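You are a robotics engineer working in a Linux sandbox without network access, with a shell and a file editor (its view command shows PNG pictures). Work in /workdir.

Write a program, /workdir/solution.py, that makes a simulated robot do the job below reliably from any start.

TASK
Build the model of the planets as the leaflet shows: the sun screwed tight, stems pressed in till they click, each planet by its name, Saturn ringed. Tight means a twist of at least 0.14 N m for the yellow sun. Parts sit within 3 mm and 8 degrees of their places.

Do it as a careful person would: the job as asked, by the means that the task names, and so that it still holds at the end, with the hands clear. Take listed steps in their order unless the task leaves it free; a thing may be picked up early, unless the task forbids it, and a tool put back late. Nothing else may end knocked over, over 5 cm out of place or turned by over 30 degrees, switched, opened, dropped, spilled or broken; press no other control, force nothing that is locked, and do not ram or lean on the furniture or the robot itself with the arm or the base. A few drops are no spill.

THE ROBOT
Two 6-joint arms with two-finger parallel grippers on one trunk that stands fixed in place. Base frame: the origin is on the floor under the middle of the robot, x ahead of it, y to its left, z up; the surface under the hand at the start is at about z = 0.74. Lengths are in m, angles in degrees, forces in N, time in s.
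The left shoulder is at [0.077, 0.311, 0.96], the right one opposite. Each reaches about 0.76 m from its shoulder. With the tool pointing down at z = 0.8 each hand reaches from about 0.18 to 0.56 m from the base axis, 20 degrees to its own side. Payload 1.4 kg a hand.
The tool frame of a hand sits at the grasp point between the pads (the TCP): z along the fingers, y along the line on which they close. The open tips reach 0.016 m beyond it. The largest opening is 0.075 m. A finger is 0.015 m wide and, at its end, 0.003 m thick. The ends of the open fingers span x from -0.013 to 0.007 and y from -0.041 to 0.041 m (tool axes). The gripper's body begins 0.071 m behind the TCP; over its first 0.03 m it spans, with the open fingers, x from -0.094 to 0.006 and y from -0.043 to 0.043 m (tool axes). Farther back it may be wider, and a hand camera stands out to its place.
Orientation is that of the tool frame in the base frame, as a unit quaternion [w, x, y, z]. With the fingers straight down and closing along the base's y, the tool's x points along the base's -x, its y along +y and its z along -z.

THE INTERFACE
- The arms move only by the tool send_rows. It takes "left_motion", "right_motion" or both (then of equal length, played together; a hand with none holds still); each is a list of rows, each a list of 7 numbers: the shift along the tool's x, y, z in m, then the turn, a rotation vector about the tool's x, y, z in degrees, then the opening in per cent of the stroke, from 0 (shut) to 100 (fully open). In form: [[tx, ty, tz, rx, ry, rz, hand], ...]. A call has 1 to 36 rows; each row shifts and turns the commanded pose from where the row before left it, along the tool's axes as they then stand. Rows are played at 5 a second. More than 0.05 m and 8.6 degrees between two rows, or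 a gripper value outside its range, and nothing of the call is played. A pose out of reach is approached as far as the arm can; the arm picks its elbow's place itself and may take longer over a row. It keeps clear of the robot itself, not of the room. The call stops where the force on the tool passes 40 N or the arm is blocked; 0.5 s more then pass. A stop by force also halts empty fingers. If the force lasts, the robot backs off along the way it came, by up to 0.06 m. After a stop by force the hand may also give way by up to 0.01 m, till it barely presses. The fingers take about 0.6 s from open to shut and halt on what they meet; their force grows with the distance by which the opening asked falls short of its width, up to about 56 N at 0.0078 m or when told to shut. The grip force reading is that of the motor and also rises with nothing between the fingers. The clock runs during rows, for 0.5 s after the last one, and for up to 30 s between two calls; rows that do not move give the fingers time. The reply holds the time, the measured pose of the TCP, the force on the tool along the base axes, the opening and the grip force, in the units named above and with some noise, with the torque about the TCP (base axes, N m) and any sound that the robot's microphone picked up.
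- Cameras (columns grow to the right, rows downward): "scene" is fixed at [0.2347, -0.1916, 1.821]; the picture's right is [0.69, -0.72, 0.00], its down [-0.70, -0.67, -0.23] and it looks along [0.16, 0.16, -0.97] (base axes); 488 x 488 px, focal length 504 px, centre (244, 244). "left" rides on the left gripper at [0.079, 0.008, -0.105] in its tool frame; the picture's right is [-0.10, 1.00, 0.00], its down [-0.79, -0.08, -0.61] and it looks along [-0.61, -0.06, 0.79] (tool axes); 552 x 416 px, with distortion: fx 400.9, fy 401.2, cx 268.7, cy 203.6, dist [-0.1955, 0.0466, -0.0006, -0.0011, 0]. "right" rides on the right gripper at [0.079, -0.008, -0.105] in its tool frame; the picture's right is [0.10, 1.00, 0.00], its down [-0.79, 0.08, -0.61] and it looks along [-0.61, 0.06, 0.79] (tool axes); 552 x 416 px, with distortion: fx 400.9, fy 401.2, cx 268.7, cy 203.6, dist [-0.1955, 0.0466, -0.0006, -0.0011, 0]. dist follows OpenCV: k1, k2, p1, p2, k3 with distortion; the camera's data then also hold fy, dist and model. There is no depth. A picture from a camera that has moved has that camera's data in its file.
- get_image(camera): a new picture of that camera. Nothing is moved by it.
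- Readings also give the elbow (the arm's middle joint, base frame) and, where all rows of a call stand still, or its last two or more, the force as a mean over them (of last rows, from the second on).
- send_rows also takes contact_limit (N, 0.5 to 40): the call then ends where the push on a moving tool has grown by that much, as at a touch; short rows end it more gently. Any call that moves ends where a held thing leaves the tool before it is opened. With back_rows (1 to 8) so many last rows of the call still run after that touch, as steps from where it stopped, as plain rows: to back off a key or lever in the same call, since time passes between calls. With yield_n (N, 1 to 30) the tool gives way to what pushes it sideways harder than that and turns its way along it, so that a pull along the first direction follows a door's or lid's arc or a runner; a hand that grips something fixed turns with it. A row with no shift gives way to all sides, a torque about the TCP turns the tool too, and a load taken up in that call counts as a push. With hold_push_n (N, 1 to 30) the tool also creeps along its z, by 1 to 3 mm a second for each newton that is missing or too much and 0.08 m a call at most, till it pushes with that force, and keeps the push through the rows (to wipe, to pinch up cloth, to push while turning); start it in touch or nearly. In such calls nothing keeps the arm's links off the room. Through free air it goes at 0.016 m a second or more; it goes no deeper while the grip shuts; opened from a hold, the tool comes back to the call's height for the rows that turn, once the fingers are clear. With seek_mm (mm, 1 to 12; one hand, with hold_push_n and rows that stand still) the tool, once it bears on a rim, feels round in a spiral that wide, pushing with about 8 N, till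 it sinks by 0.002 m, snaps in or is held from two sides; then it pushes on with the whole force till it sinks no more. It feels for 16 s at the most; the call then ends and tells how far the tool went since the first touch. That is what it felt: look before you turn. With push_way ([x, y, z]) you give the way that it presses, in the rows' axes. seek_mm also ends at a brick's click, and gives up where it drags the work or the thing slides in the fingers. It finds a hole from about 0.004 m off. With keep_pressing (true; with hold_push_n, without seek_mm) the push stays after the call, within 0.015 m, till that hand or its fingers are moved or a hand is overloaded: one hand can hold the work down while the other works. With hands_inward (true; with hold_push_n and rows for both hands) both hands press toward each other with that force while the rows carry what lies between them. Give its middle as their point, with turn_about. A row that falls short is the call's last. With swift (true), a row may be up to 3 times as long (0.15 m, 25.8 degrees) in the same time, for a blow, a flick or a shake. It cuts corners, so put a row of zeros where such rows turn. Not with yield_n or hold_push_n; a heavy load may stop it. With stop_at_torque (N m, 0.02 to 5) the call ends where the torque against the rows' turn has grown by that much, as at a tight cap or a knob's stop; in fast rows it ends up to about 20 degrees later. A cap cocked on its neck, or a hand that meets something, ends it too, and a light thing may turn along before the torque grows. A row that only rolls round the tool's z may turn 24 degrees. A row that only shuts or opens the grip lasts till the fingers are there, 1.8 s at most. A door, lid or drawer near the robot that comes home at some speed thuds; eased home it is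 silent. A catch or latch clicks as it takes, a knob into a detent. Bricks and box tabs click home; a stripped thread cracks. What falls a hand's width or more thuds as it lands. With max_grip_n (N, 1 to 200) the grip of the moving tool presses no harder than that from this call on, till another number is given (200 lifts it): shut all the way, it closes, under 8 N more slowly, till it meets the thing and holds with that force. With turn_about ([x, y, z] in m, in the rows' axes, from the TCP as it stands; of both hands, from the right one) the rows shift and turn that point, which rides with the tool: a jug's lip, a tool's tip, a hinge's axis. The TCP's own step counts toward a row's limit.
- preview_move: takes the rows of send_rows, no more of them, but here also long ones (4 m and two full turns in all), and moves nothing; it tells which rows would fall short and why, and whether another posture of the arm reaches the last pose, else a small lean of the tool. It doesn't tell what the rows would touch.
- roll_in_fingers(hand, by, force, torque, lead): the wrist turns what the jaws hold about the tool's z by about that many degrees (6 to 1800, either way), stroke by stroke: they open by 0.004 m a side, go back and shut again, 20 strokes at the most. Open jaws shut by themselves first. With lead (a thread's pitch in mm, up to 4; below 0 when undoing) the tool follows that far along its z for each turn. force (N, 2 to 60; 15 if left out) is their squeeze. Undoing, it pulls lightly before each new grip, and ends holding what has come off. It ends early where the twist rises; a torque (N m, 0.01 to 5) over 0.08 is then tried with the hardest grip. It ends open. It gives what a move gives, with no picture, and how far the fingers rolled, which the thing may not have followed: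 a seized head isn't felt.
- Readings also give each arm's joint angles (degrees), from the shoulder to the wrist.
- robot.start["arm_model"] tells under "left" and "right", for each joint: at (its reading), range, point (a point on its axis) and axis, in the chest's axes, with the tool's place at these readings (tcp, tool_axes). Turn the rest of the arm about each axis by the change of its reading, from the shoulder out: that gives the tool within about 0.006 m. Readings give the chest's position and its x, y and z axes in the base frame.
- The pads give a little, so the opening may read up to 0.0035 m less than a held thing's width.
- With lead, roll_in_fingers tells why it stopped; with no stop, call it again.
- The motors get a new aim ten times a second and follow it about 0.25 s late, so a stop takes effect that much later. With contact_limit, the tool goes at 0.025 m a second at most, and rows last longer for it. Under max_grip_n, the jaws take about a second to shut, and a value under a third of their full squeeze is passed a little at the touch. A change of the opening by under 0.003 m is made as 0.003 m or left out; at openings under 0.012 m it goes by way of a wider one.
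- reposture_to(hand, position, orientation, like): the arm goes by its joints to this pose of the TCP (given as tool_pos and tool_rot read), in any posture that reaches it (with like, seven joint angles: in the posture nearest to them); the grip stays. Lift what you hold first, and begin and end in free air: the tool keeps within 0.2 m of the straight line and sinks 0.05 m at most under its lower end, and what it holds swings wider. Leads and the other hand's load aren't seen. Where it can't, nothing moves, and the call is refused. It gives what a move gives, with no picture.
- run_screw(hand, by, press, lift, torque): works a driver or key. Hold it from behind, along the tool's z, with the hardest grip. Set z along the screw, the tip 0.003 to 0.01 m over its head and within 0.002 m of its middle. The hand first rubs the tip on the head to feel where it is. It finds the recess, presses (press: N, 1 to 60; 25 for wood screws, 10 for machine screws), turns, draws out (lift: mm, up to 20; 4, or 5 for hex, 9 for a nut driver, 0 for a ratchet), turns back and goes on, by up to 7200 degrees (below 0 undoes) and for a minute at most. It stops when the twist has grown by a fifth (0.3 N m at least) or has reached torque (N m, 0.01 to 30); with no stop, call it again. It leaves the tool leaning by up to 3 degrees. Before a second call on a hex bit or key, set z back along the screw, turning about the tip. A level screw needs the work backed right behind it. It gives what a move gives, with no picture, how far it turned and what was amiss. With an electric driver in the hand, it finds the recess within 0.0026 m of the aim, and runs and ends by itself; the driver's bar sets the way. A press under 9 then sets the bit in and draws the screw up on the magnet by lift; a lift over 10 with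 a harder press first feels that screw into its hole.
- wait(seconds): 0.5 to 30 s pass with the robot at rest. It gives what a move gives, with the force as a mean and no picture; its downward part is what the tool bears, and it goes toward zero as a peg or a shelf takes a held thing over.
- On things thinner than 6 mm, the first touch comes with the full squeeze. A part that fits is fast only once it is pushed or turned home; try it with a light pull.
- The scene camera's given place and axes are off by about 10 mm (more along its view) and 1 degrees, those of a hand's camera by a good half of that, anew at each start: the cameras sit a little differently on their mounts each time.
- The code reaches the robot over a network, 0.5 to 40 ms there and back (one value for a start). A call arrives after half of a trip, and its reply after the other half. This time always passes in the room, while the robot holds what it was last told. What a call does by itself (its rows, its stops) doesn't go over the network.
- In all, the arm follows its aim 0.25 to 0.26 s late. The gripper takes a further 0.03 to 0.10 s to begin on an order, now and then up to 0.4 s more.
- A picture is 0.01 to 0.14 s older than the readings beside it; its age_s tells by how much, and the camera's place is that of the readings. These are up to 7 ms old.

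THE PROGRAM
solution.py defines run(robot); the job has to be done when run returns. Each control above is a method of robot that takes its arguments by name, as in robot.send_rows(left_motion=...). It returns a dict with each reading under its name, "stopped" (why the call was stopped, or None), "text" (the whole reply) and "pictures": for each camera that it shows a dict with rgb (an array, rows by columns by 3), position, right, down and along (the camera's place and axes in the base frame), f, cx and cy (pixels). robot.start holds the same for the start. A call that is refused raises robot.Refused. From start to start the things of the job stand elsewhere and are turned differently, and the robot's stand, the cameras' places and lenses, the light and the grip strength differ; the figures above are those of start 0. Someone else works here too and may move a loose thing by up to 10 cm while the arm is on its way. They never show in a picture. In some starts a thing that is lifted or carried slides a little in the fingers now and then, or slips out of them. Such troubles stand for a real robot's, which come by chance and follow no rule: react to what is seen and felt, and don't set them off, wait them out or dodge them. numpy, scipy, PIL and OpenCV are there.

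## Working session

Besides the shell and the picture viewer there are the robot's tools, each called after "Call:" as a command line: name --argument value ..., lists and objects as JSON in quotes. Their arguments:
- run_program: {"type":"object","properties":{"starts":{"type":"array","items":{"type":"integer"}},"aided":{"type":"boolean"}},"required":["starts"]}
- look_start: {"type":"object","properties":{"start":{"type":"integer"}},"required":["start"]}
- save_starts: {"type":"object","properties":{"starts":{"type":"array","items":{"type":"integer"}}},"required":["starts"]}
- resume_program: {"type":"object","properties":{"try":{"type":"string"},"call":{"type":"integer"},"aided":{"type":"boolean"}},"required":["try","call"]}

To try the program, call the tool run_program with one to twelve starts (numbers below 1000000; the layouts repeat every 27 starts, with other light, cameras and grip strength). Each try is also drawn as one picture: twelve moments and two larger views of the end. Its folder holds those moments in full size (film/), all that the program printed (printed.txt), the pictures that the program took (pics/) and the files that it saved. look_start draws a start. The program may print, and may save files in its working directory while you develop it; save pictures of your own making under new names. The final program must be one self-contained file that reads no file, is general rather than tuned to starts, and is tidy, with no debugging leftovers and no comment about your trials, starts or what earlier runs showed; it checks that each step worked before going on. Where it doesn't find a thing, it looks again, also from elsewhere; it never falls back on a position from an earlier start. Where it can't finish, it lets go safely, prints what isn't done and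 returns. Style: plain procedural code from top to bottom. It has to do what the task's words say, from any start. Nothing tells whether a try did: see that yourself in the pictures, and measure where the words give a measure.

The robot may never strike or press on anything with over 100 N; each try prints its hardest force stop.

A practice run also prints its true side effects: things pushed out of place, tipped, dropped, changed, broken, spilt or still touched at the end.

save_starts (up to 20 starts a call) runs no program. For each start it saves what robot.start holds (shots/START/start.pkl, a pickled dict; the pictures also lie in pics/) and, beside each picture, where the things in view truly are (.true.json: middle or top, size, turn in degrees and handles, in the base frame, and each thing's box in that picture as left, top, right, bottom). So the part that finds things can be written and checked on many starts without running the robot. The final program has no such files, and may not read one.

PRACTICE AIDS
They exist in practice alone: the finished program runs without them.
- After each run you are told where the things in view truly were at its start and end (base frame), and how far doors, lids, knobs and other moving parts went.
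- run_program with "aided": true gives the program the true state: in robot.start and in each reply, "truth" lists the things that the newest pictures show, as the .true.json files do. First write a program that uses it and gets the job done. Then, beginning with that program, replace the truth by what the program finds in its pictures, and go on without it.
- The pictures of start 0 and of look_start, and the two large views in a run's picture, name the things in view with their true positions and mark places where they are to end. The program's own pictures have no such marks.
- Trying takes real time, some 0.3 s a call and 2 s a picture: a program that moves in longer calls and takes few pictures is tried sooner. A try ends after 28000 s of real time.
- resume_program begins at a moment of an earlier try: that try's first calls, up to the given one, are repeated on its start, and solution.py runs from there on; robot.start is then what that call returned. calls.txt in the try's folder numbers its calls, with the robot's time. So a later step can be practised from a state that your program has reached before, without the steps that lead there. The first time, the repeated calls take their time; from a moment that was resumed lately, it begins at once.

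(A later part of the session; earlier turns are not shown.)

```bash
cd /workdir/dev; cat m2_board.py
```

```text
# ------------------------------------------------------------------- pictures

def look(hand):
    """A new picture with its lens, and the camera's and the tool's true poses."""
    picture = S.robot.get_image(camera=hand)['pictures'][hand]
    rgb = cv2.GaussianBlur(picture['rgb'].astype(np.float32), (0, 0), 0.6)
    view = SimpleNamespace(
        hand=hand, rgb=rgb, root=np.sqrt(rgb + 10), read=reading(hand), gap=gap_now(hand),
        focal=np.array([picture['f'], picture.get('fy', picture['f'])]),
        centre=np.array([picture['cx'], picture['cy']]) - 0.5,
        dist=np.array(picture.get('dist', np.zeros(5)), float),
        tints=cv2.blur(np.log((rgb[..., ::2] + 10) / (rgb[..., 1:2] + 10)), (3, 3)),
        bright=rgb @ np.float32([0.3, 0.5, 0.2]),
        blue=(rgb[..., 2] - rgb[..., 0]) / (rgb[..., 2] + rgb[..., 0] + 20))
    across, down = cv2.Sobel(view.root, -1, 1, 0) / 8, cv2.Sobel(view.root, -1, 0, 1) / 8
    view.grain = cv2.GaussianBlur(np.dstack([(across * across).sum(2), (across * down).sum(2),
                                             (down * down).sum(2)]), (0, 0), 1.3)
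    return aim(view)


def aim(view):
    view.tool = true_pose(view.hand, view.read)
    view.camera = view.tool @ camera_mount(view.hand, S.errors[view.hand])
    return view


def project(view, points, camera=None):
    local = place(inverse(view.camera if camera is None else camera), points)
    x, y = np.moveaxis(np.clip(local[..., :2] / np.maximum(local[..., 2:], 1e-4), -3, 3), -1, 0)
    k1, k2, p1, p2, k3 = view.dist
    r2 = x * x + y * y
    gain = 1 + r2 * (k1 + r2 * (k2 + r2 * k3))
    return np.stack([x * gain + 2 * p1 * x * y + p2 * (r2 + 2 * x * x),
                     y * gain + 2 * p2 * x * y + p1 * (r2 + 2 * y * y)], -1) * view.focal + view.centre


def rays_of(view, pixels):
    """The directions in which these pixels look."""
    flat = cv2.undistortPoints(((pixels - view.centre) / view.focal)[:, None], np.eye(3), view.dist)[:, 0]
    return np.c_[flat, np.ones(len(flat))] @ view.camera[:3, :3].T


def tinted(view, tint):
    """Where the picture has this tint."""
    return norm((view.tints - np.float32(S.cast[view.hand] + tint[:2])) / np.float32(tint[2:])) < 1


def learn_cast(hand, views):
    """The table's tint in this hand's camera: the commonest of the warm ones."""
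    tints = np.vstack([view.tints[::4, ::4].reshape(-1, 2) for view in views])
    cast = np.median(tints[tints[:, 0] - tints[:, 1] > 0.2], 0)
    S.cast[hand] = np.median(tints[norm(tints - cast) < 0.1], 0)


def in_picture(view, pixels, border=4):
    return np.all((pixels > border) & (pixels < np.array(view.bright.shape[::-1]) - 1 - border), -1)


def sample(image, pixels):
    grid = np.float32(pixels).reshape(-1, 2)
    count = len(grid)
    grid = np.pad(grid, ((0, 256 - count % 256), (0, 0))).reshape(-1, 256, 2)
    values = cv2.remap(image, grid, None, cv2.INTER_LINEAR, borderMode=cv2.BORDER_REPLICATE)
    return values.reshape((-1,) + image.shape[2:])[:count].reshape(pixels.shape[:-1] + image.shape[2:])


def viewpoint(target, heading, tilt, distance):
    """The tool pose from which the camera sees `target` this far away, just off the fingertips."""
    ahead = np.array([0.079, 0, -0.105]) + distance * unit(np.array([-0.5, 0, 0.866]))
    return tool_pose(np.asarray(target), heading, tilt, ahead)


def outline_pixels(view, points, tangents):
    """Pixels of an anticlockwise outline, with its outward normals in the picture."""
    pixels = project(view, points)
    along = unit(project(view, points + 1e-4 * tangents) - pixels)
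    return pixels, np.stack([-along[..., 1], along[..., 0]], -1)


def profiles(image, pixels, normals, reach):
    """The image along each normal, in half pixels, averaged over three lines."""
    offsets = np.arange(-reach - 5, reach + 5.1, 0.5)
    lines = pixels[:, None] + normals[:, None] * offsets[:, None]
    sideways = (normals[:, ::-1] * [1, -1])[:, None]
    return sum(sample(image, lines + k * sideways) for k in (-1, 0, 1)) / 3, offsets


def crossing(view, pixels, normals):
    """From -1 to 1: how clearly an edge crosses each normal squarely."""
    xx, xy, yy = np.moveaxis(sample(view.grain, pixels), -1, 0)
    x, y = np.moveaxis(normals, -1, 0)
    return (2 * (xx * x * x + 2 * xy * x * y + yy * y * y) - xx - yy) / (xx + yy + 0.012)


def best_peaks(response, allowed, offsets, reach, least):
    """Offset of the best peak on each profile, and whether there is one."""
    before, after = np.roll(response, 1, 1), np.roll(response, -1, 1)
    peak = allowed & (response >= before) & (response > after) & (response > least)
    peak &= np.abs(offsets) <= reach
    worth = peak * np.sqrt(np.abs(response)) * np.exp(-0.5 * (offsets / reach) ** 2)
    at = np.arange(len(response)), worth.argmax(1)
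    bend = np.minimum(before[at] + after[at] - 2 * response[at], -1e-6)
    return offsets[at[1]] + 0.25 * np.clip((before[at] - after[at]) / bend, -2, 2), peak[at]


def fit_outline(view, outline, detect, spread, reaches, blur=0.0):
    """Draw a model's outline onto the edges in the picture. Returns the model's
    unknowns, their covariance and, for each outline point, whether it lies on an edge."""
    x = np.zeros(len(spread))
    for reach in reaches:
        pixels, normals = outline_pixels(view, *outline(x))
        offsets, found = detect(x, pixels, normals, reach)
        found &= in_picture(view, pixels)
        edges = pixels + normals * offsets[:, None]

        def misses(x):
            return ((project(view, outline(x)[0]) - edges) * normals).sum(1)[found] / (0.7 + 0.7 * blur)
        x, miss, covariance = solve(misses, x, spread, reach / 3.5, 2)
    agrees = found.copy()
    agrees[found] = np.abs(miss) < 1.3
    return x, covariance, agrees


def match_patterns(view, camera, images, patterns, middle, reach, yaws, cell):
    """Score, place and yaw of the best match of these flat patterns within `reach` of `middle`."""
    size, margin = len(patterns[0]), round(reach / cell)
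    steps = (np.arange(size + 2 * margin) - size // 2 - margin) * cell
    x, y = np.meshgrid(steps, steps)
    pixels = project(view, middle + np.stack([x, y, 0 * x], -1), camera)
    maps = [sample(np.float32(image), pixels) * in_picture(view, pixels, 0) for image in images]
    matches = []
    for yaw in yaws:
        turn = cv2.getRotationMatrix2D((size // 2, size // 2), -float(yaw), 1)
        scores = sum(cv2.matchTemplate(image, cv2.warpAffine(pattern, turn, (size, size)), cv2.TM_CCORR)
                     for image, pattern in zip(maps, patterns))
        _, score, _, at = cv2.minMaxLoc(scores)
        matches.append((score, *(middle[:2] + (np.array(at) - margin) * cell), yaw))
    return max(matches)


# ------------------------------------------------------------------ the board

ORBIT, RIM, FAR_EDGE, NEAR_EDGE = range(4)


def hole(name):
    return np.r_[HOLES[name], 0.0]


def board_lines(eye):
    """Points, tangents and kinds of the board's orbits, free rims and edges."""
    parts = []
    for name in HOLES:
        radius = norm(hole(name) - POST)
        y = np.linspace(-0.063, 0.063, 36)
        y = y[(np.abs(y - 0.0255) > 0.006) & (y > -0.053) & (np.abs(y - hole(name)[1]) > 0.008)]
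        angles = np.degrees(np.arcsin(y / radius))
        parts.append((POST + radius * level(angles), level(angles + 90), ORBIT))
        if name + ' stem' not in S.placed:
            angles = np.arange(15, 360, 30)
            parts.append((hole(name) + HOLE_RIM * level(angles), level(angles + 90), RIM))
    for side in range(4):
        out, along = level(90 * side), level(90 * side + 90)
        distance, half = BOARD_HALF[side % 2], BOARD_HALF[1 - side % 2]
        steps = np.arange(0.008 - half, half - 0.004, 0.008)[:, None]
        parts.append((distance * out + steps * along, along + 0 * steps,
                      NEAR_EDGE if eye @ out > distance else FAR_EDGE))
    return (np.vstack([part[0] for part in parts]), np.vstack([part[1] for part in parts]),
            np.concatenate([np.full(len(part[0]), part[2]) for part in parts]))


def track_board(view, guess, spread, reaches=(8, 6, 4, 3, 2)):
    """The board's pose as this view shows it, from a near guess; None if it doesn't fit."""
    points, tangents, kinds = board_lines(place(inverse(guess), view.camera[:3, 3]))
    kind = kinds[:, None]

    def moved(x):
        return shifted(turned(guess, x[:3], view.tool[:3, 3]), x[3:])

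    def outline(x):
        frame = moved(x)
        return place(frame, points), tangents @ frame[:3, :3].T

    def detect(x, pixels, normals, reach):
        bright, offsets = profiles(view.bright, pixels, normals, reach)
        blue = profiles(view.blue, pixels, normals, reach)[0]
        slope = ndimage.gaussian_filter1d(bright, 1.6, axis=1, order=1)
        ridge = -4 * ndimage.gaussian_filter1d(bright, 2.0, axis=1, order=2)
        inner, outer = np.roll(blue, 8, 1), np.roll(blue, -8, 1)
        allowed = np.select(
            [kind == ORBIT, kind == RIM, kind == FAR_EDGE],
            [(inner > 0.12) & (outer > 0.12), (outer > 0.12) & (np.roll(blue, 3, 1) < 0),
             (inner > 0.12) & (outer < -0.06)], (inner > 0.12) & (np.roll(blue, -3, 1) > 0.12))
        response = np.select([kind == ORBIT, kind == FAR_EDGE], [ridge, slope], -slope)
        return best_peaks(response, allowed, offsets, reach, 1.2)

    x, _, agrees = fit_outline(view, outline, detect, spread, reaches)
    pixels, normals = outline_pixels(view, *outline(x))
    open_blue = np.minimum(*[sample(view.blue, pixels + k * normals) for k in (-4, 4)]) > 0.12
    orbits = (kinds == ORBIT) & open_blue & in_picture(view, pixels)
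    if orbits.sum() < (25 if reaches[0] > 8 else 12) or agrees[orbits].mean() < 0.75 or agrees[kinds != ORBIT].sum() < 15:
        return None
    return moved(x)


def board_pattern(cell):
    """The board from above: where it is blue, and where it is printed on."""
    steps = np.arange(-round(0.2 / cell), round(0.2 / cell) + 1) * cell
    x, y = np.meshgrid(steps, steps)
    beyond = np.maximum(np.abs(x) - BOARD_HALF[0], np.abs(y) - BOARD_HALF[1])
    ink = np.zeros(x.shape)
    for hx, hy in HOLES.values():
        orbit = np.abs(np.hypot(x - POST[0], y) - np.hypot(hx - POST[0], hy)) < cell / 2
        label = (np.abs(x - hx) < 0.019) & (np.abs(y - hy + 0.02) < 0.004)
        ink = np.max([ink, 0.5 * orbit * (x > POST[0]), 0.7 * label,
                      np.hypot(x - hx, y - hy) < HOLE_RIM], 0)
    ink = ndimage.gaussian_filter(ink, 0.002 / cell) - ndimage.gaussian_filter(ink, 0.009 / cell)
    return np.float32(np.where(beyond < 0, 1, -1.0 * (beyond < 0.02))), np.float32(ink * (beyond < 0))


def match_board(view, camera, middle, reach, yaws, cell):
    """The flat pose near `middle` at which the board's pattern best matches the picture."""
    cover = cv2.morphologyEx(np.uint8(view.blue > 0.12), cv2.MORPH_CLOSE, np.ones((13, 13))) > 0
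    red = view.rgb[..., 0]
    ink = np.clip((red - cv2.medianBlur(np.uint8(red), 21)) / 60, 0, 1) * cover
    images = 1.0 * cover - (view.blue < -0.1) * ~cover, 25 * cv2.blur(ink, (3, 3))
    return match_patterns(view, camera, images, board_pattern(cell), np.r_[middle[:2], BOARD_TOP],
                          reach, yaws, cell)[1:]


def search_board(view, calibrated=True):
    """The board's pose, wherever it lies in this view; None if it isn't seen."""
    spread = np.repeat([0.01, 0.005] if calibrated else [0.05, 0.02], 3)
    leans = [0 * UP] + list(np.outer([0.012 if calibrated else 0.06], level(np.arange(0, 360, 60))).reshape(-1, 3))
    eye, ray = view.camera[:3, 3], view.camera[:3, 2]
    middle = eye + ray * min((BOARD_TOP - eye[2]) / min(ray[2], -0.1), 0.35)
    for lean in leans:
        camera = turned(view.camera, lean, view.tool[:3, 3])
        x, y, yaw = match_board(view, camera, middle, 0.24, np.arange(0, 360, 4), 0.004)
        for flip in (0, 180):
            near = match_board(view, camera, np.array([x, y]), 0.04, yaw + flip + np.arange(-6, 6.1, 1.5), 0.002)
            board = track_board(view, view.camera @ inverse(camera) @ flat_pose(*near), spread,
                                (12, 10, 8, 6, 4, 3, 2))
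            if board is not None:
                return board
    return None


def flattened(board):
    return flat_pose(*board[:2, 3], bearing(board[:3, 0]))


def pin(part, spot):
    """Note that this part stands on the board at this spot of the board's frame."""
    part.state, part.spot, part.seen_from = 'placed', spot, S.board_seen_from
    part.frame, part.doubt = axis_pose(place(S.board, spot), UP), spread_of(0.004, 0.0005)
    return part


def set_board(board, camera):
    """Note the board's pose as this camera saw it, and with it that of all that is built on it."""
    S.board, S.board_seen_from = board, camera
    for part in S.parts:
        if part.state == 'placed':
            pin(part, part.spot)


def see_board(view):
    """Bring the board's pose up to date from this view; False if it doesn't show it."""
    board = track_board(view, flattened(S.board), np.array([0.006, 0.006, 0.01, 0.003, 0.003, 0.002]))
    if board is None:
        board = search_board(view)
    if board is not None:
        set_board(board, view.camera)
    return board is not None


def views_of(hand, target, shots):
    """Views of a place from those headings, tilts and distances that are in reach."""
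    lowest = max([0.865] + [part.frame[2, 3] + part.shape.top + 0.04 for part in S.parts if part.state != 'held'])
    lowest += 0.06 * (S.held[hand] is not None)
    for roll, tilt, distance in shots:
        heading = radial(hand, target) + roll
        for closer, steeper in product(np.arange(0, 0.2, 0.02), (0, 10, 20, 28)):
            tool = viewpoint(target - closer * level(heading - roll), heading, tilt - steeper, distance)
            tool = shifted(tool, max(lowest - tool[2, 3], 0) * UP)
            if reachable(hand, tool, 4) and place(tool, [0.089, 0, -0.119])[0] > 0.17:
                travel(hand, tool, min(tool[2, 3], max(lowest, TRAVEL_HEIGHT)))
                yield look(hand)
                break


def find_board(hand):
    """Look over the board again, from farther off and from several places if need be."""
    here = S.board[:3, 3]
    for target in [here] + [here + 0.12 * level(angle) for angle in (0, 90, 270, 180)]:
        for view in views_of(hand, target, [(0, 0, 0.3), (40, 5, 0.32)]):
            if see_board(view):
                return view
    raise Failed('the board was not found')


# ---------------------------------------------------------------- calibration

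def fingertip(view, side):
    return np.array([0.005, side * (view.gap / 2 + 0.0012), 0.016])


def fingertip_pixels(views):
    """Where the open fingertips are in the picture, from those views that have bare wood behind them."""
    tips = []
    for side in (-1, 1):
        tip, root = project(views[0], place(views[0].tool, fingertip(views[0], side) - [[0, 0, 0], [0, 0, 0.01]]))
        down = unit(root - tip)
        across = np.array([down[1], -down[0]])
        u, v = np.meshgrid(np.arange(-50, 50, 0.25), np.arange(-50, 60, 0.25))
        pixels = tip + u[..., None] * across + v[..., None] * down
        best = sorted(views, key=lambda view: sample(np.uint8(tinted(view, TINTS['wood'])), pixels).sum())[-3:]
        patch = np.uint8(np.median([sample(view.rgb[..., 0], pixels) for view in best], 0))
        dark = patch < cv2.threshold(patch, 0, 1, cv2.THRESH_OTSU)[0]
        labels = ndimage.label(ndimage.binary_opening(dark, np.ones((9, 9))))[0]
        finger = labels == np.bincount(labels[-1], minlength=2)[1:].argmax() + 1
        top = finger.any(1).argmax()
        if not 0 < top < 400 or not 16 < finger[top + 16].sum() < 70:
            raise Failed('the fingertips were not seen')
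        tips.append(tip + u[0, finger[top + 16]].mean() * across + v[top, 0] * down)
    return np.array(tips)


def fit_errors():
    """The arms' errors and the board's places that best explain all sightings of it."""
    count = len(ERROR_SPREAD)
    guesses = {epoch: flattened(view.camera @ seen) for view, seen, epoch in S.sightings}

    def board_at(x, epoch):
        offset = x[2 * count + 3 * list(guesses).index(epoch):][:3]
        return guesses[epoch] @ pose(rot(offset[2] * UP), np.r_[offset[:2], 0])

    def misses(x):
        errors = dict(zip(HANDS, x[:2 * count].reshape(2, count)))
        result = []
        for view, seen, epoch in S.sightings:
            camera = true_pose(view.hand, view.read, errors[view.hand]) @ camera_mount(view.hand, errors[view.hand])
            miss = inverse(camera) @ board_at(x, epoch) @ inverse(seen)
            result += [rotvec(miss) / 0.003, (place(miss, 0.16 * UP) - 0.16 * UP) / 0.0008]
        for hand, (view, pixels) in S.fingertips.items():
            tips = np.array([fingertip(view, side) for side in (-1, 1)])
            result.append((project(view, tips, camera_mount(hand, errors[hand])) - pixels).ravel() / 0.5)
        return np.concatenate(result)

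    spread = np.r_[ERROR_SPREAD, ERROR_SPREAD, np.full(3 * len(guesses), 0.2)]
    x = np.r_[S.errors['left'], S.errors['right'], np.zeros(3 * len(guesses))]
    x = solve(misses, x, spread, steps=1)[0]
    x = solve(misses, x, spread, 3, 2)[0]
    S.errors = dict(zip(HANDS, x[:2 * count].reshape(2, count)))
    for view in S.views:
        aim(view)
    set_board(board_at(x, S.sightings[-1][2]), S.sightings[-1][0].camera.copy())


def sight_board(view):
    """Add this view of the board to the calibration, if it shows the board."""
    S.views.append(view)
    known = sum(old.hand == view.hand for old, _, _ in S.sightings)
    board = None
    if known:
        board = track_board(view, S.board, np.repeat([0.02, 0.008], 3), (12, 10, 8, 6, 4, 3, 2))
    if board is None:
        board = search_board(view, known > 3)
    if board is None:
        return False
    if known and (norm((board - S.board)[:2, 3]) > 0.02 or norm(rotvec(inverse(board) @ S.board)) > 0.08):
        S.epoch += 1
    S.sightings.append((view, inverse(view.camera) @ board, S.epoch))
    if known < 4:
        fit_errors()
    return True


def calibrate(hand):
    """Find the board with this hand's camera and learn the arm's errors from views of it."""
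    places = [S.board[:3, 3]] + [np.array([x, y, BOARD_TOP]) for x in (0.46, 0.32) for y in (0.0, 0.16, -0.16)]
    if not any(sight_board(view) for target in places
               for view in views_of(hand, target, [(0, 0, 0.33), (30 * SIDE[hand], 5, 0.3)])):
        raise Failed('the board was not found')
    S.epoch += 1
    shots = [(-45, 20, 0.3), (-90, 0, 0.26), (-40, -8, 0.24), (0, 28, 0.27),
             (40, 15, 0.32), (85, 0, 0.25), (20, 0, 0.23)]
    for attempt in range(3):
        for view in views_of(hand, S.board[:3, 3] - 0.04 * attempt * level(0), shots):
            sight_board(view)
        if sum(view.hand == hand for view, _, _ in S.sightings) > 5:
            fit_errors()
            return learn_cast(hand, [view for view in S.views if view.hand == hand])
    raise Failed(f'the {hand} hand could not be calibrated')
```

```bash
cd /workdir/dev; cat m3_parts.py
```

```text
# ------------------------------------------------------------------- the hand

def loft(levels, spacing):
    """Points on a solid with these rectangular sections (z, x from, x to, y from, y to)."""
    levels, points = np.array(levels), []
    for z in np.arange(levels[0, 0], levels[-1, 0] - 1e-6, -spacing):
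        x0, x1, y0, y1 = [np.interp(-z, -levels[:, 0], column) for column in levels.T[1:]]
        x, y = np.meshgrid(np.linspace(x0, x1, 2 + int((x1 - x0) / spacing)),
                           np.linspace(y0, y1, 2 + int((y1 - y0) / spacing)))
        skin = (x == x0) | (x == x1) | (y == y0) | (y == y1) | (z == levels[0, 0])
        points.append(np.c_[x[skin], y[skin], np.full(skin.sum(), z)])
    return np.vstack(points)


FINGER = loft([(0.016, -0.010, 0.005, 0, 0.003), (0.0, -0.027, 0.006, 0, 0.007),
               (-0.06, -0.094, 0.006, 0, 0.027), (-0.072, -0.094, 0.006, 0, 0.03)], 0.004)
BODY = loft([(-0.064, -0.094, 0.006, -0.06, 0.06), (-0.101, -0.094, 0.006, -0.06, 0.06),
             (-0.19, -0.08, 0.0, -0.035, 0.035)], 0.008)
CAMERA = loft([(-0.099, 0.081, 0.097, -0.03, 0.03), (-0.109, 0.069, 0.107, -0.03, 0.03),
               (-0.129, 0.0, 0.107, -0.03, 0.03), (-0.139, 0.0, 0.097, -0.03, 0.03)], 0.005)


def fingers(gap):
    return [(FINGER + [0, gap / 2, 0]) * [1, side, 1] for side in (-1, 1)]


def unhidden(view, depth=1.0, others=()):
    """Where in the picture neither the hand nor these parts hide what lies this far from the camera."""
    mask = np.ones(view.bright.shape, np.uint8)
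    solids = [place(view.tool, solid) for solid in fingers(view.gap) + [BODY[BODY[:, 2] > -0.102]]]
    for points in solids + [place(part.frame, part.shape.skin) for part in others]:
        local = place(inverse(view.camera), points)
        near = (local[:, 2] > 0.01) & (norm(local) < depth) & (norm(local[:, :2]) < 1.4 * local[:, 2])
        if near.any():
            hull = cv2.convexHull(np.int32(project(view, points[near]).round()))
            cv2.fillConvexPoly(mask, hull, 0)
            cv2.polylines(mask, [hull], True, 0, 7)
    return mask


# ------------------------------------------------------------------ the parts

def inside(shape, points):
    radius, z = norm(points[..., :2]), points[..., 2]
    result = (norm(points) < shape.ball) & (z > shape.bottom)
    for low, high, outer in shape.tubes:
        result |= (z > low) & (z < high) & (radius < outer) & (radius >= shape.bore)
    return result


def shape_of(tubes=(), ball=0.0, bottom=None, bore=0.0):
    """A body of revolution: tubes (z from, z to, radius), and a ball with a flat bottom."""
    shape = SimpleNamespace(
        ball=ball, tubes=tubes, bore=bore,
        bottom=min(tube[0] for tube in tubes) if bottom is None else bottom,
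        top=max([ball] + [tube[1] for tube in tubes]),
        radius=max([ball] + [tube[2] for tube in tubes]))
    rings = [(ball * np.cos(angle), max(ball * np.sin(angle), shape.bottom))
             for angle in np.arange(-1.5, 1.58, 0.002 / ball)] if ball else []
    for low, high, outer in tubes:
        rings += [(outer, z) for z in np.arange(low, high, 0.002)]
        rings += [(radius, high) for radius in np.arange(outer, bore, -0.002)]
    shape.skin = np.vstack([radius * level(np.linspace(0, 360, 4 + int(abs(radius) * 3200))) + z * UP
                            for radius, z in rings])
    return shape


def stem_shape(body):
    return shape_of([(-0.010, 0, 0.003), (0, body, 0.006), (body, body + 0.008, 0.0025)])


SHAPES = {name: shape_of([(-0.002, 0, 0.021)] if name == 'Saturn' else [], radius, -depth)
          for name, (radius, depth, _) in BALLS.items()}
SHAPES.update({kind: stem_shape(body) for kind, body in STEM_BODY.items()})
SHAPES.update({
    'ring': shape_of([(-0.002, 0.002, 0.029)], bore=0.0185),
    'post': shape_of([(0, 0.002, 0.014), (0.008, POST_SHOULDER, 0.007), (POST_SHOULDER, 0.041, 0.0025)]),
    'hole': shape_of([(0, 0, HOLE_RIM)], bore=0.00315),
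    'rack hole': shape_of([(0, 0, 0.0035)]),
})


def spread_of(turn, shift):
    """The covariance of a pose with these spreads of its turn and its shift."""
    return np.diag(np.r_[np.broadcast_to(turn, 3), np.broadcast_to(shift, 3)] ** 2)


def new_part(kind, frame, turn=0.01, shift=0.003, state='loose'):
    """A thing with its pose and the doubt about it. It is loose, racked, held or placed."""
    return SimpleNamespace(kind=kind, shape=SHAPES[kind], frame=frame, doubt=spread_of(turn, shift),
                           state=state, seen_from=None)


def changed(part, **changes):
    return SimpleNamespace(**dict(vars(part), **changes))


def tint_of(kind):
    return BALLS[kind][2] if kind in BALLS else TINTS[kind]


def middle_of(part):
    return place(part.frame, STEM_BODY.get(part.kind, 0) / 2 * UP)


def gleams(part):
    """Whether this is a silver stem on its side. It mirrors the table then, and shows
    only the band that mirrors the room above."""
    return part.kind == 'short' and part.state == 'loose' and 45 < lean_of(part.frame) < 135


def silver(view):
    """From 0 to 1: where the picture has the tint of that band, which lies between the wood's and the tray's."""
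    cool = (view.tints - S.cast[view.hand]) @ np.float32([-1, 1])
    tray = np.median(np.r_[cool[tinted(view, TINTS['tray']) & (unhidden(view) > 0)], np.full(2000, 0.49)])
    likeness = np.clip(np.minimum(cool / 0.3, (tray - cool) / 0.09), 0, 1)
    return cv2.morphologyEx(np.float32(likeness), cv2.MORPH_OPEN, np.ones((3, 3)))


def outward_signs(view, points, outward, normals):
    return np.sign(((project(view, points + 0.001 * outward) - project(view, points)) * normals).sum(-1))


def contours(shape, eye, count, sky=None):
    """Points, tangents and outward directions of a shape's contours and rims, as seen from
    each `eye` in its own frame, hidden ones included; or those of the band that mirrors `sky`."""
    facing = np.degrees(np.arctan2(eye[..., 1], eye[..., 0]))[..., None]
    around, lines = (np.arange(count) + 0.5) * 360 / count, []
    if shape.ball:
        toward, across = unit(eye)[..., None, :], level(facing + 90)
        sine = shape.ball / norm(eye)[..., None, None]
        cos, sin = level(around)[:, :1], level(around)[:, 1:2]
        upward = np.cross(toward, across)
        outward = toward * sine + np.sqrt(1 - sine ** 2) * (across * cos + upward * sin)
        lines.append((shape.ball * outward, upward * cos - across * sin, outward))
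    for low, high, outer in shape.tubes:
        steps = np.arange(low + 0.0015, high - 0.001, 0.05 / count)[:, None]
        if sky is None:
            middle, half = facing, np.degrees(np.arccos(np.minimum(outer / norm(eye[..., :2]), 1)))[..., None]
            angles = facing + around[::2 if outer < 0.0031 else 1]
        else:
            middle, half = facing + wrap(bearing(sky) - facing) / 2, 48
            angles = middle + np.linspace(-36, 36, count // 4)
        for z in sorted({low, high}):
            outward = level(angles) if sky is None else np.sign(2 * z - low - high) * UP + 0 * level(angles)
            edge = 0.7 * outer if outer < 0.0031 and z in (shape.bottom, shape.top) else outer
            lines.append((edge * level(angles) + z * UP, level(angles + 90), outward))
            if shape.bore:
                lines.append((shape.bore * level(angles) + z * UP, level(angles + 90), -outward))
        for side in (-1, 1):
            outward = level(middle + side * half) + 0 * steps
            lines.append((outer * outward + steps * UP, UP + 0 * outward,
                          outward if sky is None else level(middle + side * (half + 70)) + 0 * steps))
    return [np.concatenate(column, -2) for column in zip(*lines)]


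def seen_contours(view, part):
    """Those of a part's contours that nothing hides, and their share of all that face the camera."""
    shape, eye = part.shape, place(inverse(part.frame), view.camera[:3, 3])
    sky = part.frame[2, :3] if gleams(part) else None
    points, tangents, outward = contours(shape, eye, 48 if shape.radius > 0.007 else 24, sky)
    steps = np.arange(0.0005, 0.06, 0.0005)[:, None]
    starts, rays = (points + 0.0002 * outward)[:, None], unit(eye - points)[:, None] * steps
    sunk = part.kind in STEM_BODY and part.state in ('racked', 'placed')
    shown = ~inside(shape, starts + rays).any(1) & (points[:, 2] >= (0 if sunk else shape.bottom) - 1e-6)
    if part.kind in ('ring', 'Saturn'):
        shown &= ~inside(shape, starts - rays).any(1)
    pixels = project(view, place(part.frame, points))
    others = [other for other in S.parts if norm(middle_of(other) - middle_of(part)) > 0.005]
    clear = in_picture(view, pixels) & (sample(unhidden(view, norm(eye) - 0.004, others), pixels) > 0)
    return [line[shown & clear] for line in (points, tangents, outward)], clear[shown].mean()


def fit_part(view, part, reaches):
    """The part as this view shows it, with the share of its contours that is in sight
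    and the share of those that lie on edges."""
    (points, tangents, outward), in_sight = seen_contours(view, part)
    fit = changed(part, in_sight=in_sight, quality=0.0)
    if len(points) < 12:
        return fit
    root = np.linalg.cholesky(part.doubt + 1e-12 * np.eye(6))
    image = silver(view) if gleams(part) else view.root

    def moved(x):
        change = root @ x[:6]
        turn = change[:3] if part.shape.tubes else 0 * UP  # A ball's outline doesn't tell its lean.
        return pose(rot(turn) @ part.frame[:3, :3], part.frame[:3, 3] + change[3:])

    def outline(x):
        frame = moved(x)
        return place(frame, points + 0.0002 * x[6] * outward), tangents @ frame[:3, :3].T

    def detect(x, pixels, normals, reach):
        values, offsets = profiles(image, pixels, normals, reach)
        step = ndimage.gaussian_filter1d(values, 1.6, axis=1, order=1)
        if gleams(part):
            signs = outward_signs(view, place(part.frame, points), outward @ part.frame[:3, :3].T, normals)
            return best_peaks(-step * signs[:, None], True, offsets, reach, 0.035)
        square = crossing(view, pixels[:, None] + normals[:, None] * offsets[:, None], normals[:, None])
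        return best_peaks(norm(step), square > 0.15, offsets, reach, 0.07)

    blur = 0.0005 * view.focal[0] / norm(part.frame[:3, 3] - view.camera[:3, 3]) if gleams(part) else 0
    x, covariance, agrees = fit_outline(view, outline, detect, np.ones(7), [reach + blur for reach in reaches], blur)
    fit.frame, fit.doubt = moved(x), root @ covariance[:6, :6] @ root.T
    fit.quality = agrees.mean() * (norm(x[:6]) < 5)
    pins = norm(points[:, :2]) < 0.0031
    fit.pin_quality = agrees[pins].sum() / max(pins.sum(), 1)
    if gleams(part):
        sides = np.where(tangents[:, 2] > 0, np.sign(np.cross(points, part.frame[2, :3])[:, 2]), 2 * outward[:, 2])
        fit.quality = (fit.quality * min(agrees[sides == side].mean() for side in set(sides))) ** 0.5
    return fit


def tint_share(view, ball):
    """How much of the ball's side that faces the camera has its tint."""
    eye = place(inverse(ball.frame), view.camera[:3, 3])
    pixels = project(view, place(ball.frame, ball.shape.skin[unit(ball.shape.skin) @ unit(eye) > 0.6]))
    clear = in_picture(view, pixels) & (sample(unhidden(view, norm(eye) - 0.004), pixels) > 0)
    return sample(np.float32(tinted(view, tint_of(ball.kind))), pixels)[clear].sum() / max(clear.sum(), 1)


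def likely_frames(view, part):
    """A few poses, on a level with the part's and within its doubt, at which its contours follow edges."""
    spread = min(np.sqrt(part.doubt[3, 3]), 0.004)
    shifts = np.array(list(product(*[np.linspace(-2 * spread, 2 * spread, 19)] * 2, [0])))
    scores, best = edge_scores(view, part, middle_of(part) + shifts), []
    for shift in shifts[np.argsort(-scores)]:
        if len(best) < 3 and all(norm(shift - other) > 0.002 for other in best):
            best.append(shift)
    return [shifted(part.frame, shift) for shift in best]


def refit(view, part, doubt):
    """The part as this view shows it, within this doubt about its pose; None if it isn't shown there."""
    guess = changed(part, doubt=doubt)
    pixels = np.sqrt(np.trace(doubt[3:, 3:]) / 3) * view.focal[0] / norm(part.frame[:3, 3] - view.camera[:3, 3])
    fits = [fit_part(view, guess, [reach for reach in (24, 16, 11, 7, 5) if reach < widest] + [4, 3, 2])
            for widest in (2 * pixels, 4 * pixels + 6)]
    known = part.state == 'racked' or part.state == 'loose' and part.seen_from is not None and not gleams(part)
    if known and pixels > 2:
        fits += [fit_part(view, changed(guess, frame=frame), (4, 3, 2)) for frame in likely_frames(view, guess)]
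    fit = max(fits, key=lambda fit: fit.quality)
    fit = max(fit, fit_part(view, changed(guess, frame=fit.frame), (3, 2)), key=lambda fit: fit.quality)
    part.quality, part.in_sight = fit.quality, fit.in_sight
    least = 0.6 if not part.shape.tubes else 0.48 if part.state in ('loose', 'racked') and not gleams(part) else 0.39
    if fit.quality < least or fit.in_sight < 0.25:
        return None
    if part.kind in BALLS and tint_share(view, fit) < (0.15 if part.kind == 'Earth' else 0.4):
        return None
    return fit


def doubts_about(view, part):
    """The likely doubt about a part's pose in this view, and a wider one: the arm's errors
    change with its posture."""
    if part.seen_from is None or part.seen_from is view.camera:
        return [part.doubt]
    way = inverse(part.seen_from) @ view.camera
    drift = 0.0003 + 0.01 * norm(way[:3, 3]) + 0.002 * norm(rotvec(way))
    axes = np.array([1, 1, 0.25 if gleams(part) else 0.4 if part.state == 'racked' else 1])
    return [part.doubt + spread_of(2 * drift, drift * axes), part.doubt + spread_of(0.02, (drift + 0.002) * axes)]


def track(view, part):
    """Bring a part's pose up to date from this view; False if the view doesn't show it there."""
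    fit = next(filter(None, (refit(view, part, doubt) for doubt in doubts_about(view, part))), None)
    if fit is not None:
        part.frame, part.doubt, part.seen_from = fit.frame, fit.doubt, view.camera
    return fit is not None


def edge_scores(view, part, middles):
    """For the part at each of these places, how well its contours follow edges in the picture."""
    axes, origins = part.frame[:3, :3], middles + part.frame[:3, 3] - middle_of(part)
    points, tangents, outward = contours(part.shape, (view.camera[:3, 3] - origins) @ axes,
                                         20 if part.shape.radius > 0.007 else 8, axes[2] if gleams(part) else None)
    points = origins[:, None] + points @ axes.T
    pixels, normals = outline_pixels(view, points, tangents @ axes.T)
    if gleams(part):
        image, step = silver(view), 3 * normals * outward_signs(view, points, outward @ axes.T, normals)[..., None]
        scores = sample(image, pixels - step) - sample(image, pixels + step)
    else:
        scores = crossing(view, pixels, normals)
    return (scores * in_picture(view, pixels) * sample(unhidden(view), pixels)).mean(1)


def spot(view, kind):
    """A loose part of this kind that the view shows and that isn't one of the known parts, or None."""
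    shape, eye, lying = SHAPES[kind], view.camera[:3, 3], kind in STEM_BODY
    free = unhidden(view, 1.0, S.parts)
    likely = cv2.blur(np.float32(tinted(view, tint_of(kind))), (7, 7)) > 0.5
    if kind in ('ring', 'Earth'):
        likely = cv2.dilate(np.uint8(likely), np.ones((round(2500 * shape.radius),) * 2)) > 0
    if kind == 'short':
        likely = cv2.blur(silver(view), (7, 7)) > 0.6
    pixels = 3.0 * np.argwhere((likely & (free > 0))[::3, ::3])[:, ::-1]
    if not len(pixels):
        return None
    rays, rest = rays_of(view, pixels), shape.radius if lying else -shape.bottom
    floor = np.full(len(rays), TRAY_FLOOR)
    for _ in range(2):
        middles = eye + rays * ((floor + rest - eye[2]) / np.minimum(rays[:, 2], -0.05))[:, None]
        floor = floor_at(middles)
    middles = middles[(middles[:, 0] > 0.15) & (middles[:, 0] < 0.7) & (norm(middles - eye) < 0.42)]
    guesses = []
    for axis in level(np.arange(0, 180, 12)) if lying else [UP]:
        if len(middles):
            scores = edge_scores(view, new_part(kind, axis_pose(0 * UP, axis)), middles)
            guesses += [(scores[index], middles[index], axis) for index in np.argsort(-scores)[:60]]
    fits, tried = [], []
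    for score, middle, axis in sorted(guesses, key=lambda guess: -guess[0]):
        if score > 0.15 and len(tried) < 4 and all(norm(middle - other) > 0.008 for other in tried):
            tried.append(middle)
            for way in (axis, -axis) if lying else (axis,):
                part = new_part(kind, axis_pose(middle - STEM_BODY.get(kind, 0) / 2 * way, way),
                                0.1 if lying else 0.01, (0.004, 0.004, 0.003))
                if track(view, part) and part.in_sight > 0.7 and part.quality > (0.55 if lying or shape.tubes else 0.75):
                    fits.append(part)
    return max(fits, key=lambda part: part.quality, default=None)
```

```bash
cd /workdir/dev; cat m4_table.py
```

```text
# ------------------------------------------------------------------ the table

CELL = 0.002
GRID = np.stack(np.meshgrid(np.arange(0.1, 0.8, CELL), np.arange(-0.66, 0.7, CELL), 0, indexing='ij'), -1)[:, :, 0]
SLAB_FRONT, SLAB_TOP, CLUTTER_TOP = 0.17, 0.855, 0.79


def cells_of(points):
    index = np.round((points[..., :2] - GRID[0, 0, :2]) / CELL).astype(int)
    return tuple(np.moveaxis(np.clip(index, 0, np.array(GRID.shape[:2]) - 1), -1, 0))


def disc(radius):
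    size = 2 * round(radius / CELL) + 1
    return cv2.getStructuringElement(cv2.MORPH_ELLIPSE, (size, size))


def beyond(frame, half, points=GRID):
    """How far these points lie outside a flat rectangle."""
    return (np.abs(place(inverse(frame), points)[..., :2]) - half).max(-1)


def chart(view):
    """Enter in the table's map where this view shows bare wood, where a tray or the board, and where anything."""
    wood = tinted(view, TINTS['wood'])
    flat = wood | tinted(view, TINTS['tray']) | (view.blue > 0.2) & (view.rgb[..., 1] < 0.75 * view.rgb[..., 2])
    for known, image, height in ((S.bare, wood, TABLE), (S.low, flat, TRAY_RIM), (S.seen, 1, TABLE)):
        points = GRID + height * UP
        near = norm(points - view.camera[:3, 3]) < 0.5
        pixels = project(view, points[near])
        known[near] |= in_picture(view, pixels) & (sample(np.uint8(image) * unhidden(view, 1.0, S.parts), pixels) > 0)


def floor_at(points):
    """The height on which a part would rest at these places."""
    height = np.where(cv2.blur(np.float32(S.bare), (35, 35))[cells_of(points)] > 0.4, TABLE, TRAY_FLOOR)
    if S.tray is not None:
        out = beyond(S.tray, TRAY_HALF, points)
        on_cross = norm(place(inverse(S.tray), points)[..., :2] - RING_SEAT) < 0.025
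        height = np.select([on_cross, out < 0, out < 0.03], [CROSS_TOP, TRAY_FLOOR, TABLE], height)
    return np.where(beyond(S.board, BOARD_HALF, points) < 0, BOARD_TOP, height)


def ground():
    """The heights of the table and of what stands on it, but for the board and the parts."""
    S.bare |= beyond(flattened(S.board), BOARD_HALF) < 0.01
    for part in S.parts:
        if part.state == 'loose' and floor_at(middle_of(part)) == TABLE:
            spots = np.zeros(S.bare.shape, np.uint8)
            spots[cells_of(place(part.frame, part.shape.skin))] = 1
            S.bare |= cv2.dilate(spots, disc(0.012)) > 0
    behind_fingers = ~S.seen & (cv2.morphologyEx(np.uint8(S.bare), cv2.MORPH_CLOSE, disc(0.02)) > 0)
    covered = cv2.morphologyEx(np.uint8(~S.bare & ~behind_fingers), cv2.MORPH_OPEN, disc(0.006))
    heights = np.float32(np.where(covered, TRAY_RIM, TABLE))
    heights[cv2.erode(covered, disc(0.01)) > 0] = TRAY_FLOOR
    heights[cv2.morphologyEx(np.uint8(~S.low & ~S.bare), cv2.MORPH_OPEN, disc(0.04)) > 0] = CLUTTER_TOP
    if S.tray is not None:
        out, (x, y, _) = beyond(S.tray, TRAY_HALF), np.moveaxis(place(inverse(S.tray), GRID), -1, 0)
        heights[out < 0.015] = TABLE
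        heights[out < 0] = TRAY_RIM
        heights[out < -0.005] = TRAY_FLOOR
        for row in RACKS.values():
            heights[(np.abs(y - row) < 0.01) & (x > RACK_HOLES[0] - 0.014) & (x < RACK_HOLES[-1] + 0.014)] = RACK_TOP
        seat = next((place(inverse(S.tray), middle_of(part)) for part in S.parts
                     if part.kind == 'ring' and floor_at(middle_of(part)) == CROSS_TOP), RING_SEAT)
        cross = np.sort(np.abs([x - seat[0], y - seat[1]]), 0)
        heights[(cross[0] < 0.006) & (cross[1] < 0.036)] = CROSS_TOP
    heights[GRID[..., 0] < SLAB_FRONT] = SLAB_TOP
    return heights


def relief(without=()):
    """The heights of everything that stands on the table, but for these parts."""
    heights = ground()
    heights[beyond(flattened(S.board), BOARD_HALF) < 0] = BOARD_TOP
    for part in S.parts:
        if part.state != 'held' and not any(part is other for other in without):
            points = place(part.frame, part.shape.skin)
            np.maximum.at(heights, cells_of(points), points[:, 2])
    return heights


def rack_hole(kind, index):
    return axis_pose(place(S.tray, [RACK_HOLES[index], RACKS[kind], 0]), UP)


def tray_pattern(cell):
    """The tray of the stems from above: grey, but for the ring and the sun, with wood round it."""
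    steps = np.arange(-round(0.18 / cell), round(0.18 / cell) + 1) * cell
    points = np.stack(np.meshgrid(steps, steps), -1)
    out = (np.abs(points) - TRAY_HALF).max(-1)
    pattern = np.where(out < 0, 1, -1.0 * (out < 0.014))
    pattern[np.minimum(norm(points - RING_SEAT), norm(points - SUN_SEAT)) < 0.029] = -1
    return np.float32(pattern),


def match_tray(view, middle, reach, yaws, cell):
    image = (1.0 * tinted(view, TINTS['tray']) - tinted(view, TINTS['wood'])) * unhidden(view)
    return match_patterns(view, view.camera, [image], tray_pattern(cell), np.r_[middle[:2], TRAY_FLOOR],
                          reach, yaws, cell)


def still_needed(kind):
    """How many parts of this kind are neither built in nor known."""
    return (4 if kind in STEM_BODY else 1) - sum(part.kind == kind for part in S.parts)


def racked_stem(views, kind, seat, shift, leans):
    """The stem that these views show on this seat, with one of these leans, and how well they show it."""
    options = []
    for lean in leans:
        stems = [new_part(kind, axis_pose(seat, unit(UP + lean)), 0.01 + norm(lean) / 3, (shift, shift, 0.0015), 'racked')
                 for _ in views]
        worths = [track(view, stem) * stem.quality * stem.in_sight for view, stem in zip(views, stems)]
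        options.append((stems[np.argmax(worths)], sum(worths) * (max(worths) > 0.5)))
    return max(options, key=lambda option: option[1])


def read_rack(views, kind, shift):
    """Note the stems that the views show in this kind's rack. Returns the places of its holes, as far as seen."""
    places = {}
    for index in range(len(RACK_HOLES)):
        seat = rack_hole(kind, index)
        holes = [new_part('rack hole', seat, 0.01, (shift, shift, 0.0015)) for _ in views]
        holes = [hole for view, hole in zip(views, holes) if hole_is_empty(view, hole)]
        stem, worth = racked_stem(views, kind, seat[:3, 3], shift, [0 * UP])
        if not holes and not worth:
            stem, worth = racked_stem(views, kind, seat[:3, 3], 0.002, 0.3 * level(np.arange(0, 360, 45)))
            worth *= worth > 1
        if worth > len(holes) and still_needed(kind) > 0:
            S.parts.append(stem)
            places[index] = stem.frame[:3, 3]
        elif holes:
            places[index] = holes[0].frame[:3, 3]
    return places


def hole_is_empty(view, hole):
    """Whether the view shows this hole of a rack as a round dark spot, whose pose it then has."""
    points = hole.frame[:3, 3] + 0.001 * np.moveaxis(np.mgrid[-8:9, -8:9, :1], 0, -1)[:, :, 0]
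    patch = cv2.blur(sample(view.bright, project(view, points)), (5, 5))
    dark = changed(hole, frame=axis_pose(points.reshape(-1, 3)[patch.argmin()], UP))
    if patch.min() > 0.6 * np.median(patch) or not track(view, dark) or dark.quality < 0.8:
        return False
    vars(hole).update(vars(dark))
    return True


def see_racks(view, hole):
    """Bring the places of this hole and of its tray up to date from the dark spots of all empty holes;
    False if none of them is seen."""
    here = hole.frame[:3, 3]
    seats = np.array([rack_hole(kind, index)[:3, 3] for kind in RACKS for index in range(len(RACK_HOLES))])
    nearest = seats[norm(seats - here).argmin()]
    seats = seats - nearest
    dark = view.bright < 0.8 * cv2.morphologyEx(view.bright, cv2.MORPH_CLOSE, np.ones((1, 31)))
    _, _, boxes, spots = cv2.connectedComponentsWithStats(np.uint8(dark))
    distances = norm(here + seats - view.camera[:3, 3])
    widths = 0.007 * view.focal[0] / distances
    ends = project(view, here + seats)[:, None] + widths[:, None, None] * np.array([[-0.3, 0], [0.3, 0]])
    shown = [sample(unhidden(view, distance + 0.01, S.parts), pair) for distance, pair in zip(distances, ends)]
    clear = (in_picture(view, ends, 8) * shown).all(1)
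    alike = clear[:, None] & (np.abs(np.log(boxes[:, 2] / widths[:, None])) < 0.4) & (boxes[:, 3] < 1.3 * boxes[:, 2])
    root = np.linalg.cholesky(doubts_about(view, hole)[0][3:, 3:] + 0.0007 ** 2 * np.eye(3))

    def moved(x):
        return project(view, here + root @ x[3:] + seats @ rot(0.02 * x[:3]).T)

    def fit_from(pairs):
        x = np.zeros(6)
        for reach in (14, 7, 3, 2):
            x, _, covariance = solve(lambda x: (moved(x)[pairs[:, 0]] - spots[pairs[:, 1]]).ravel() / 0.6,
                                     x, np.ones(6), reach)
            pairs = np.argwhere(alike & (norm(moved(x)[:, None] - spots) < reach))
        return len(pairs) - x @ x / 12, x, covariance

    firsts = np.argwhere(alike & (norm(moved(np.zeros(6))[:, None] - spots) < 40))
    worth, x, covariance = max(map(fit_from, firsts[:, None]), key=lambda fit: fit[0], default=(0, None, None))
    if worth < 0.5:
        return False
    hole.frame, hole.seen_from = shifted(hole.frame, root @ x[3:]), view.camera
    hole.doubt[3:, 3:] = root @ covariance[3:, 3:] @ root.T
    S.tray = shifted(S.tray, (hole.frame[:3, 3] - nearest) * [1, 1, 0])
    return True


def survey_views(hand, places):
    """Views of these places on the table, as far as they are in reach."""
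    for x, y, roll in places:
        target = np.array([x, y, TRAY_FLOOR])
        yield from views_of(hand, target, [(roll, 0 if x < 0.55 else 10, 0.29)])


def find_tray(views):
    """Find the tray of the stems, where it was or in these views, and look at it closely for
    the stems in its racks. Returns the close views."""
    matches = [match_tray(view, np.array([0.5, 0.3]), 0.24, np.arange(0, 360, 6), 0.006) for view in views]
    guesses = [flat_pose(x, y, yaw + flip) for _, x, y, yaw in sorted(matches, reverse=True)[:2] for flip in (0, 180)]
    for guess in [S.tray] * (S.tray is not None) + guesses:
        close = list(survey_views('left', [(*place(guess, [-0.05, 0, 0])[:2], roll) for roll in (-35, 0, 35)]))
        yaws = bearing(guess[:3, 0]) + np.arange(-8, 8.1)
        _, x, y, yaw = max(match_tray(view, guess[:3, 3], 0.04, yaws, 0.002) for view in close or views)
        S.tray = flat_pose(x, y, yaw, RACK_TOP)
        places = read_rack(close, 'long', 0.004)
        if len(places) > 2:
            found = np.array(list(places.values()))
            yaw = bearing(found[-1] - found[0])
            seats = np.array([[RACK_HOLES[index], RACKS['long'], 0] for index in places])
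            S.tray = flat_pose(*(found - seats @ rot(np.radians(yaw) * UP).T).mean(0)[:2], yaw, RACK_TOP)
            read_rack(close, 'short', 0.002)
            return close
        S.parts = [part for part in S.parts if part.state != 'racked']
    S.tray = None
    if any(still_needed(kind) for kind in ROWS):
        raise Failed('the tray of the stems was not found')
    return []


def survey(hand):
    """Views of this hand's half of the table."""
    places = [(0.28, 0.1), (0.28, 0.27), (0.3, 0.44), (0.45, 0.46), (0.45, 0.31), (0.44, 0.15),
              (0.58, 0.14), (0.6, 0.29), (0.58, 0.44)]
    return survey_views(hand, [(x, SIDE[hand] * y, 0) for x, y in places])


def adopt(views, kind):
    """Add to the known parts the loose one of this kind that these views show best."""
    part = max(filter(None, (spot(view, kind) for view in views)), key=lambda part: part.quality, default=None)
    if part is not None:
        part.doubt = part.doubt + spread_of(0, 0.002)
        S.parts.append(part)
    return part


def forget(part):
    S.parts = [other for other in S.parts if other is not part]
    S.last_seen[part.kind] = middle_of(part)


def search(kind):
    """Look for a loose part round the place where it was, or where its like are, then all over the table."""
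    like = [middle_of(part) for part in S.parts if (part.kind in HOLES) == (kind in HOLES) and part.state != 'placed']
    near = S.last_seen.get(kind, np.mean(like or [S.board[:3, 3]], 0))
    hands = sorted(HANDS, key=lambda hand: norm((near - shoulder(hand))[:2]))
    around = [(*near[:2], roll) for roll in (0, 40, -40)]
    around += [(*(near + 0.11 * level(angle))[:2], 0) for angle in (180, 90, 0, 270)]
    for hand, views in ((hands[0], survey_views(hands[0], around)), (hands[0], survey(hands[0])),
                        (hands[1], survey(hands[1]))):
        use(hand)
        S.opening[hand] = STROKE
        for view in views:
            part = adopt([view], kind)
            chart(view)
            if part is not None:
                return part
    raise Failed(f'the {kind} part was not found')
```

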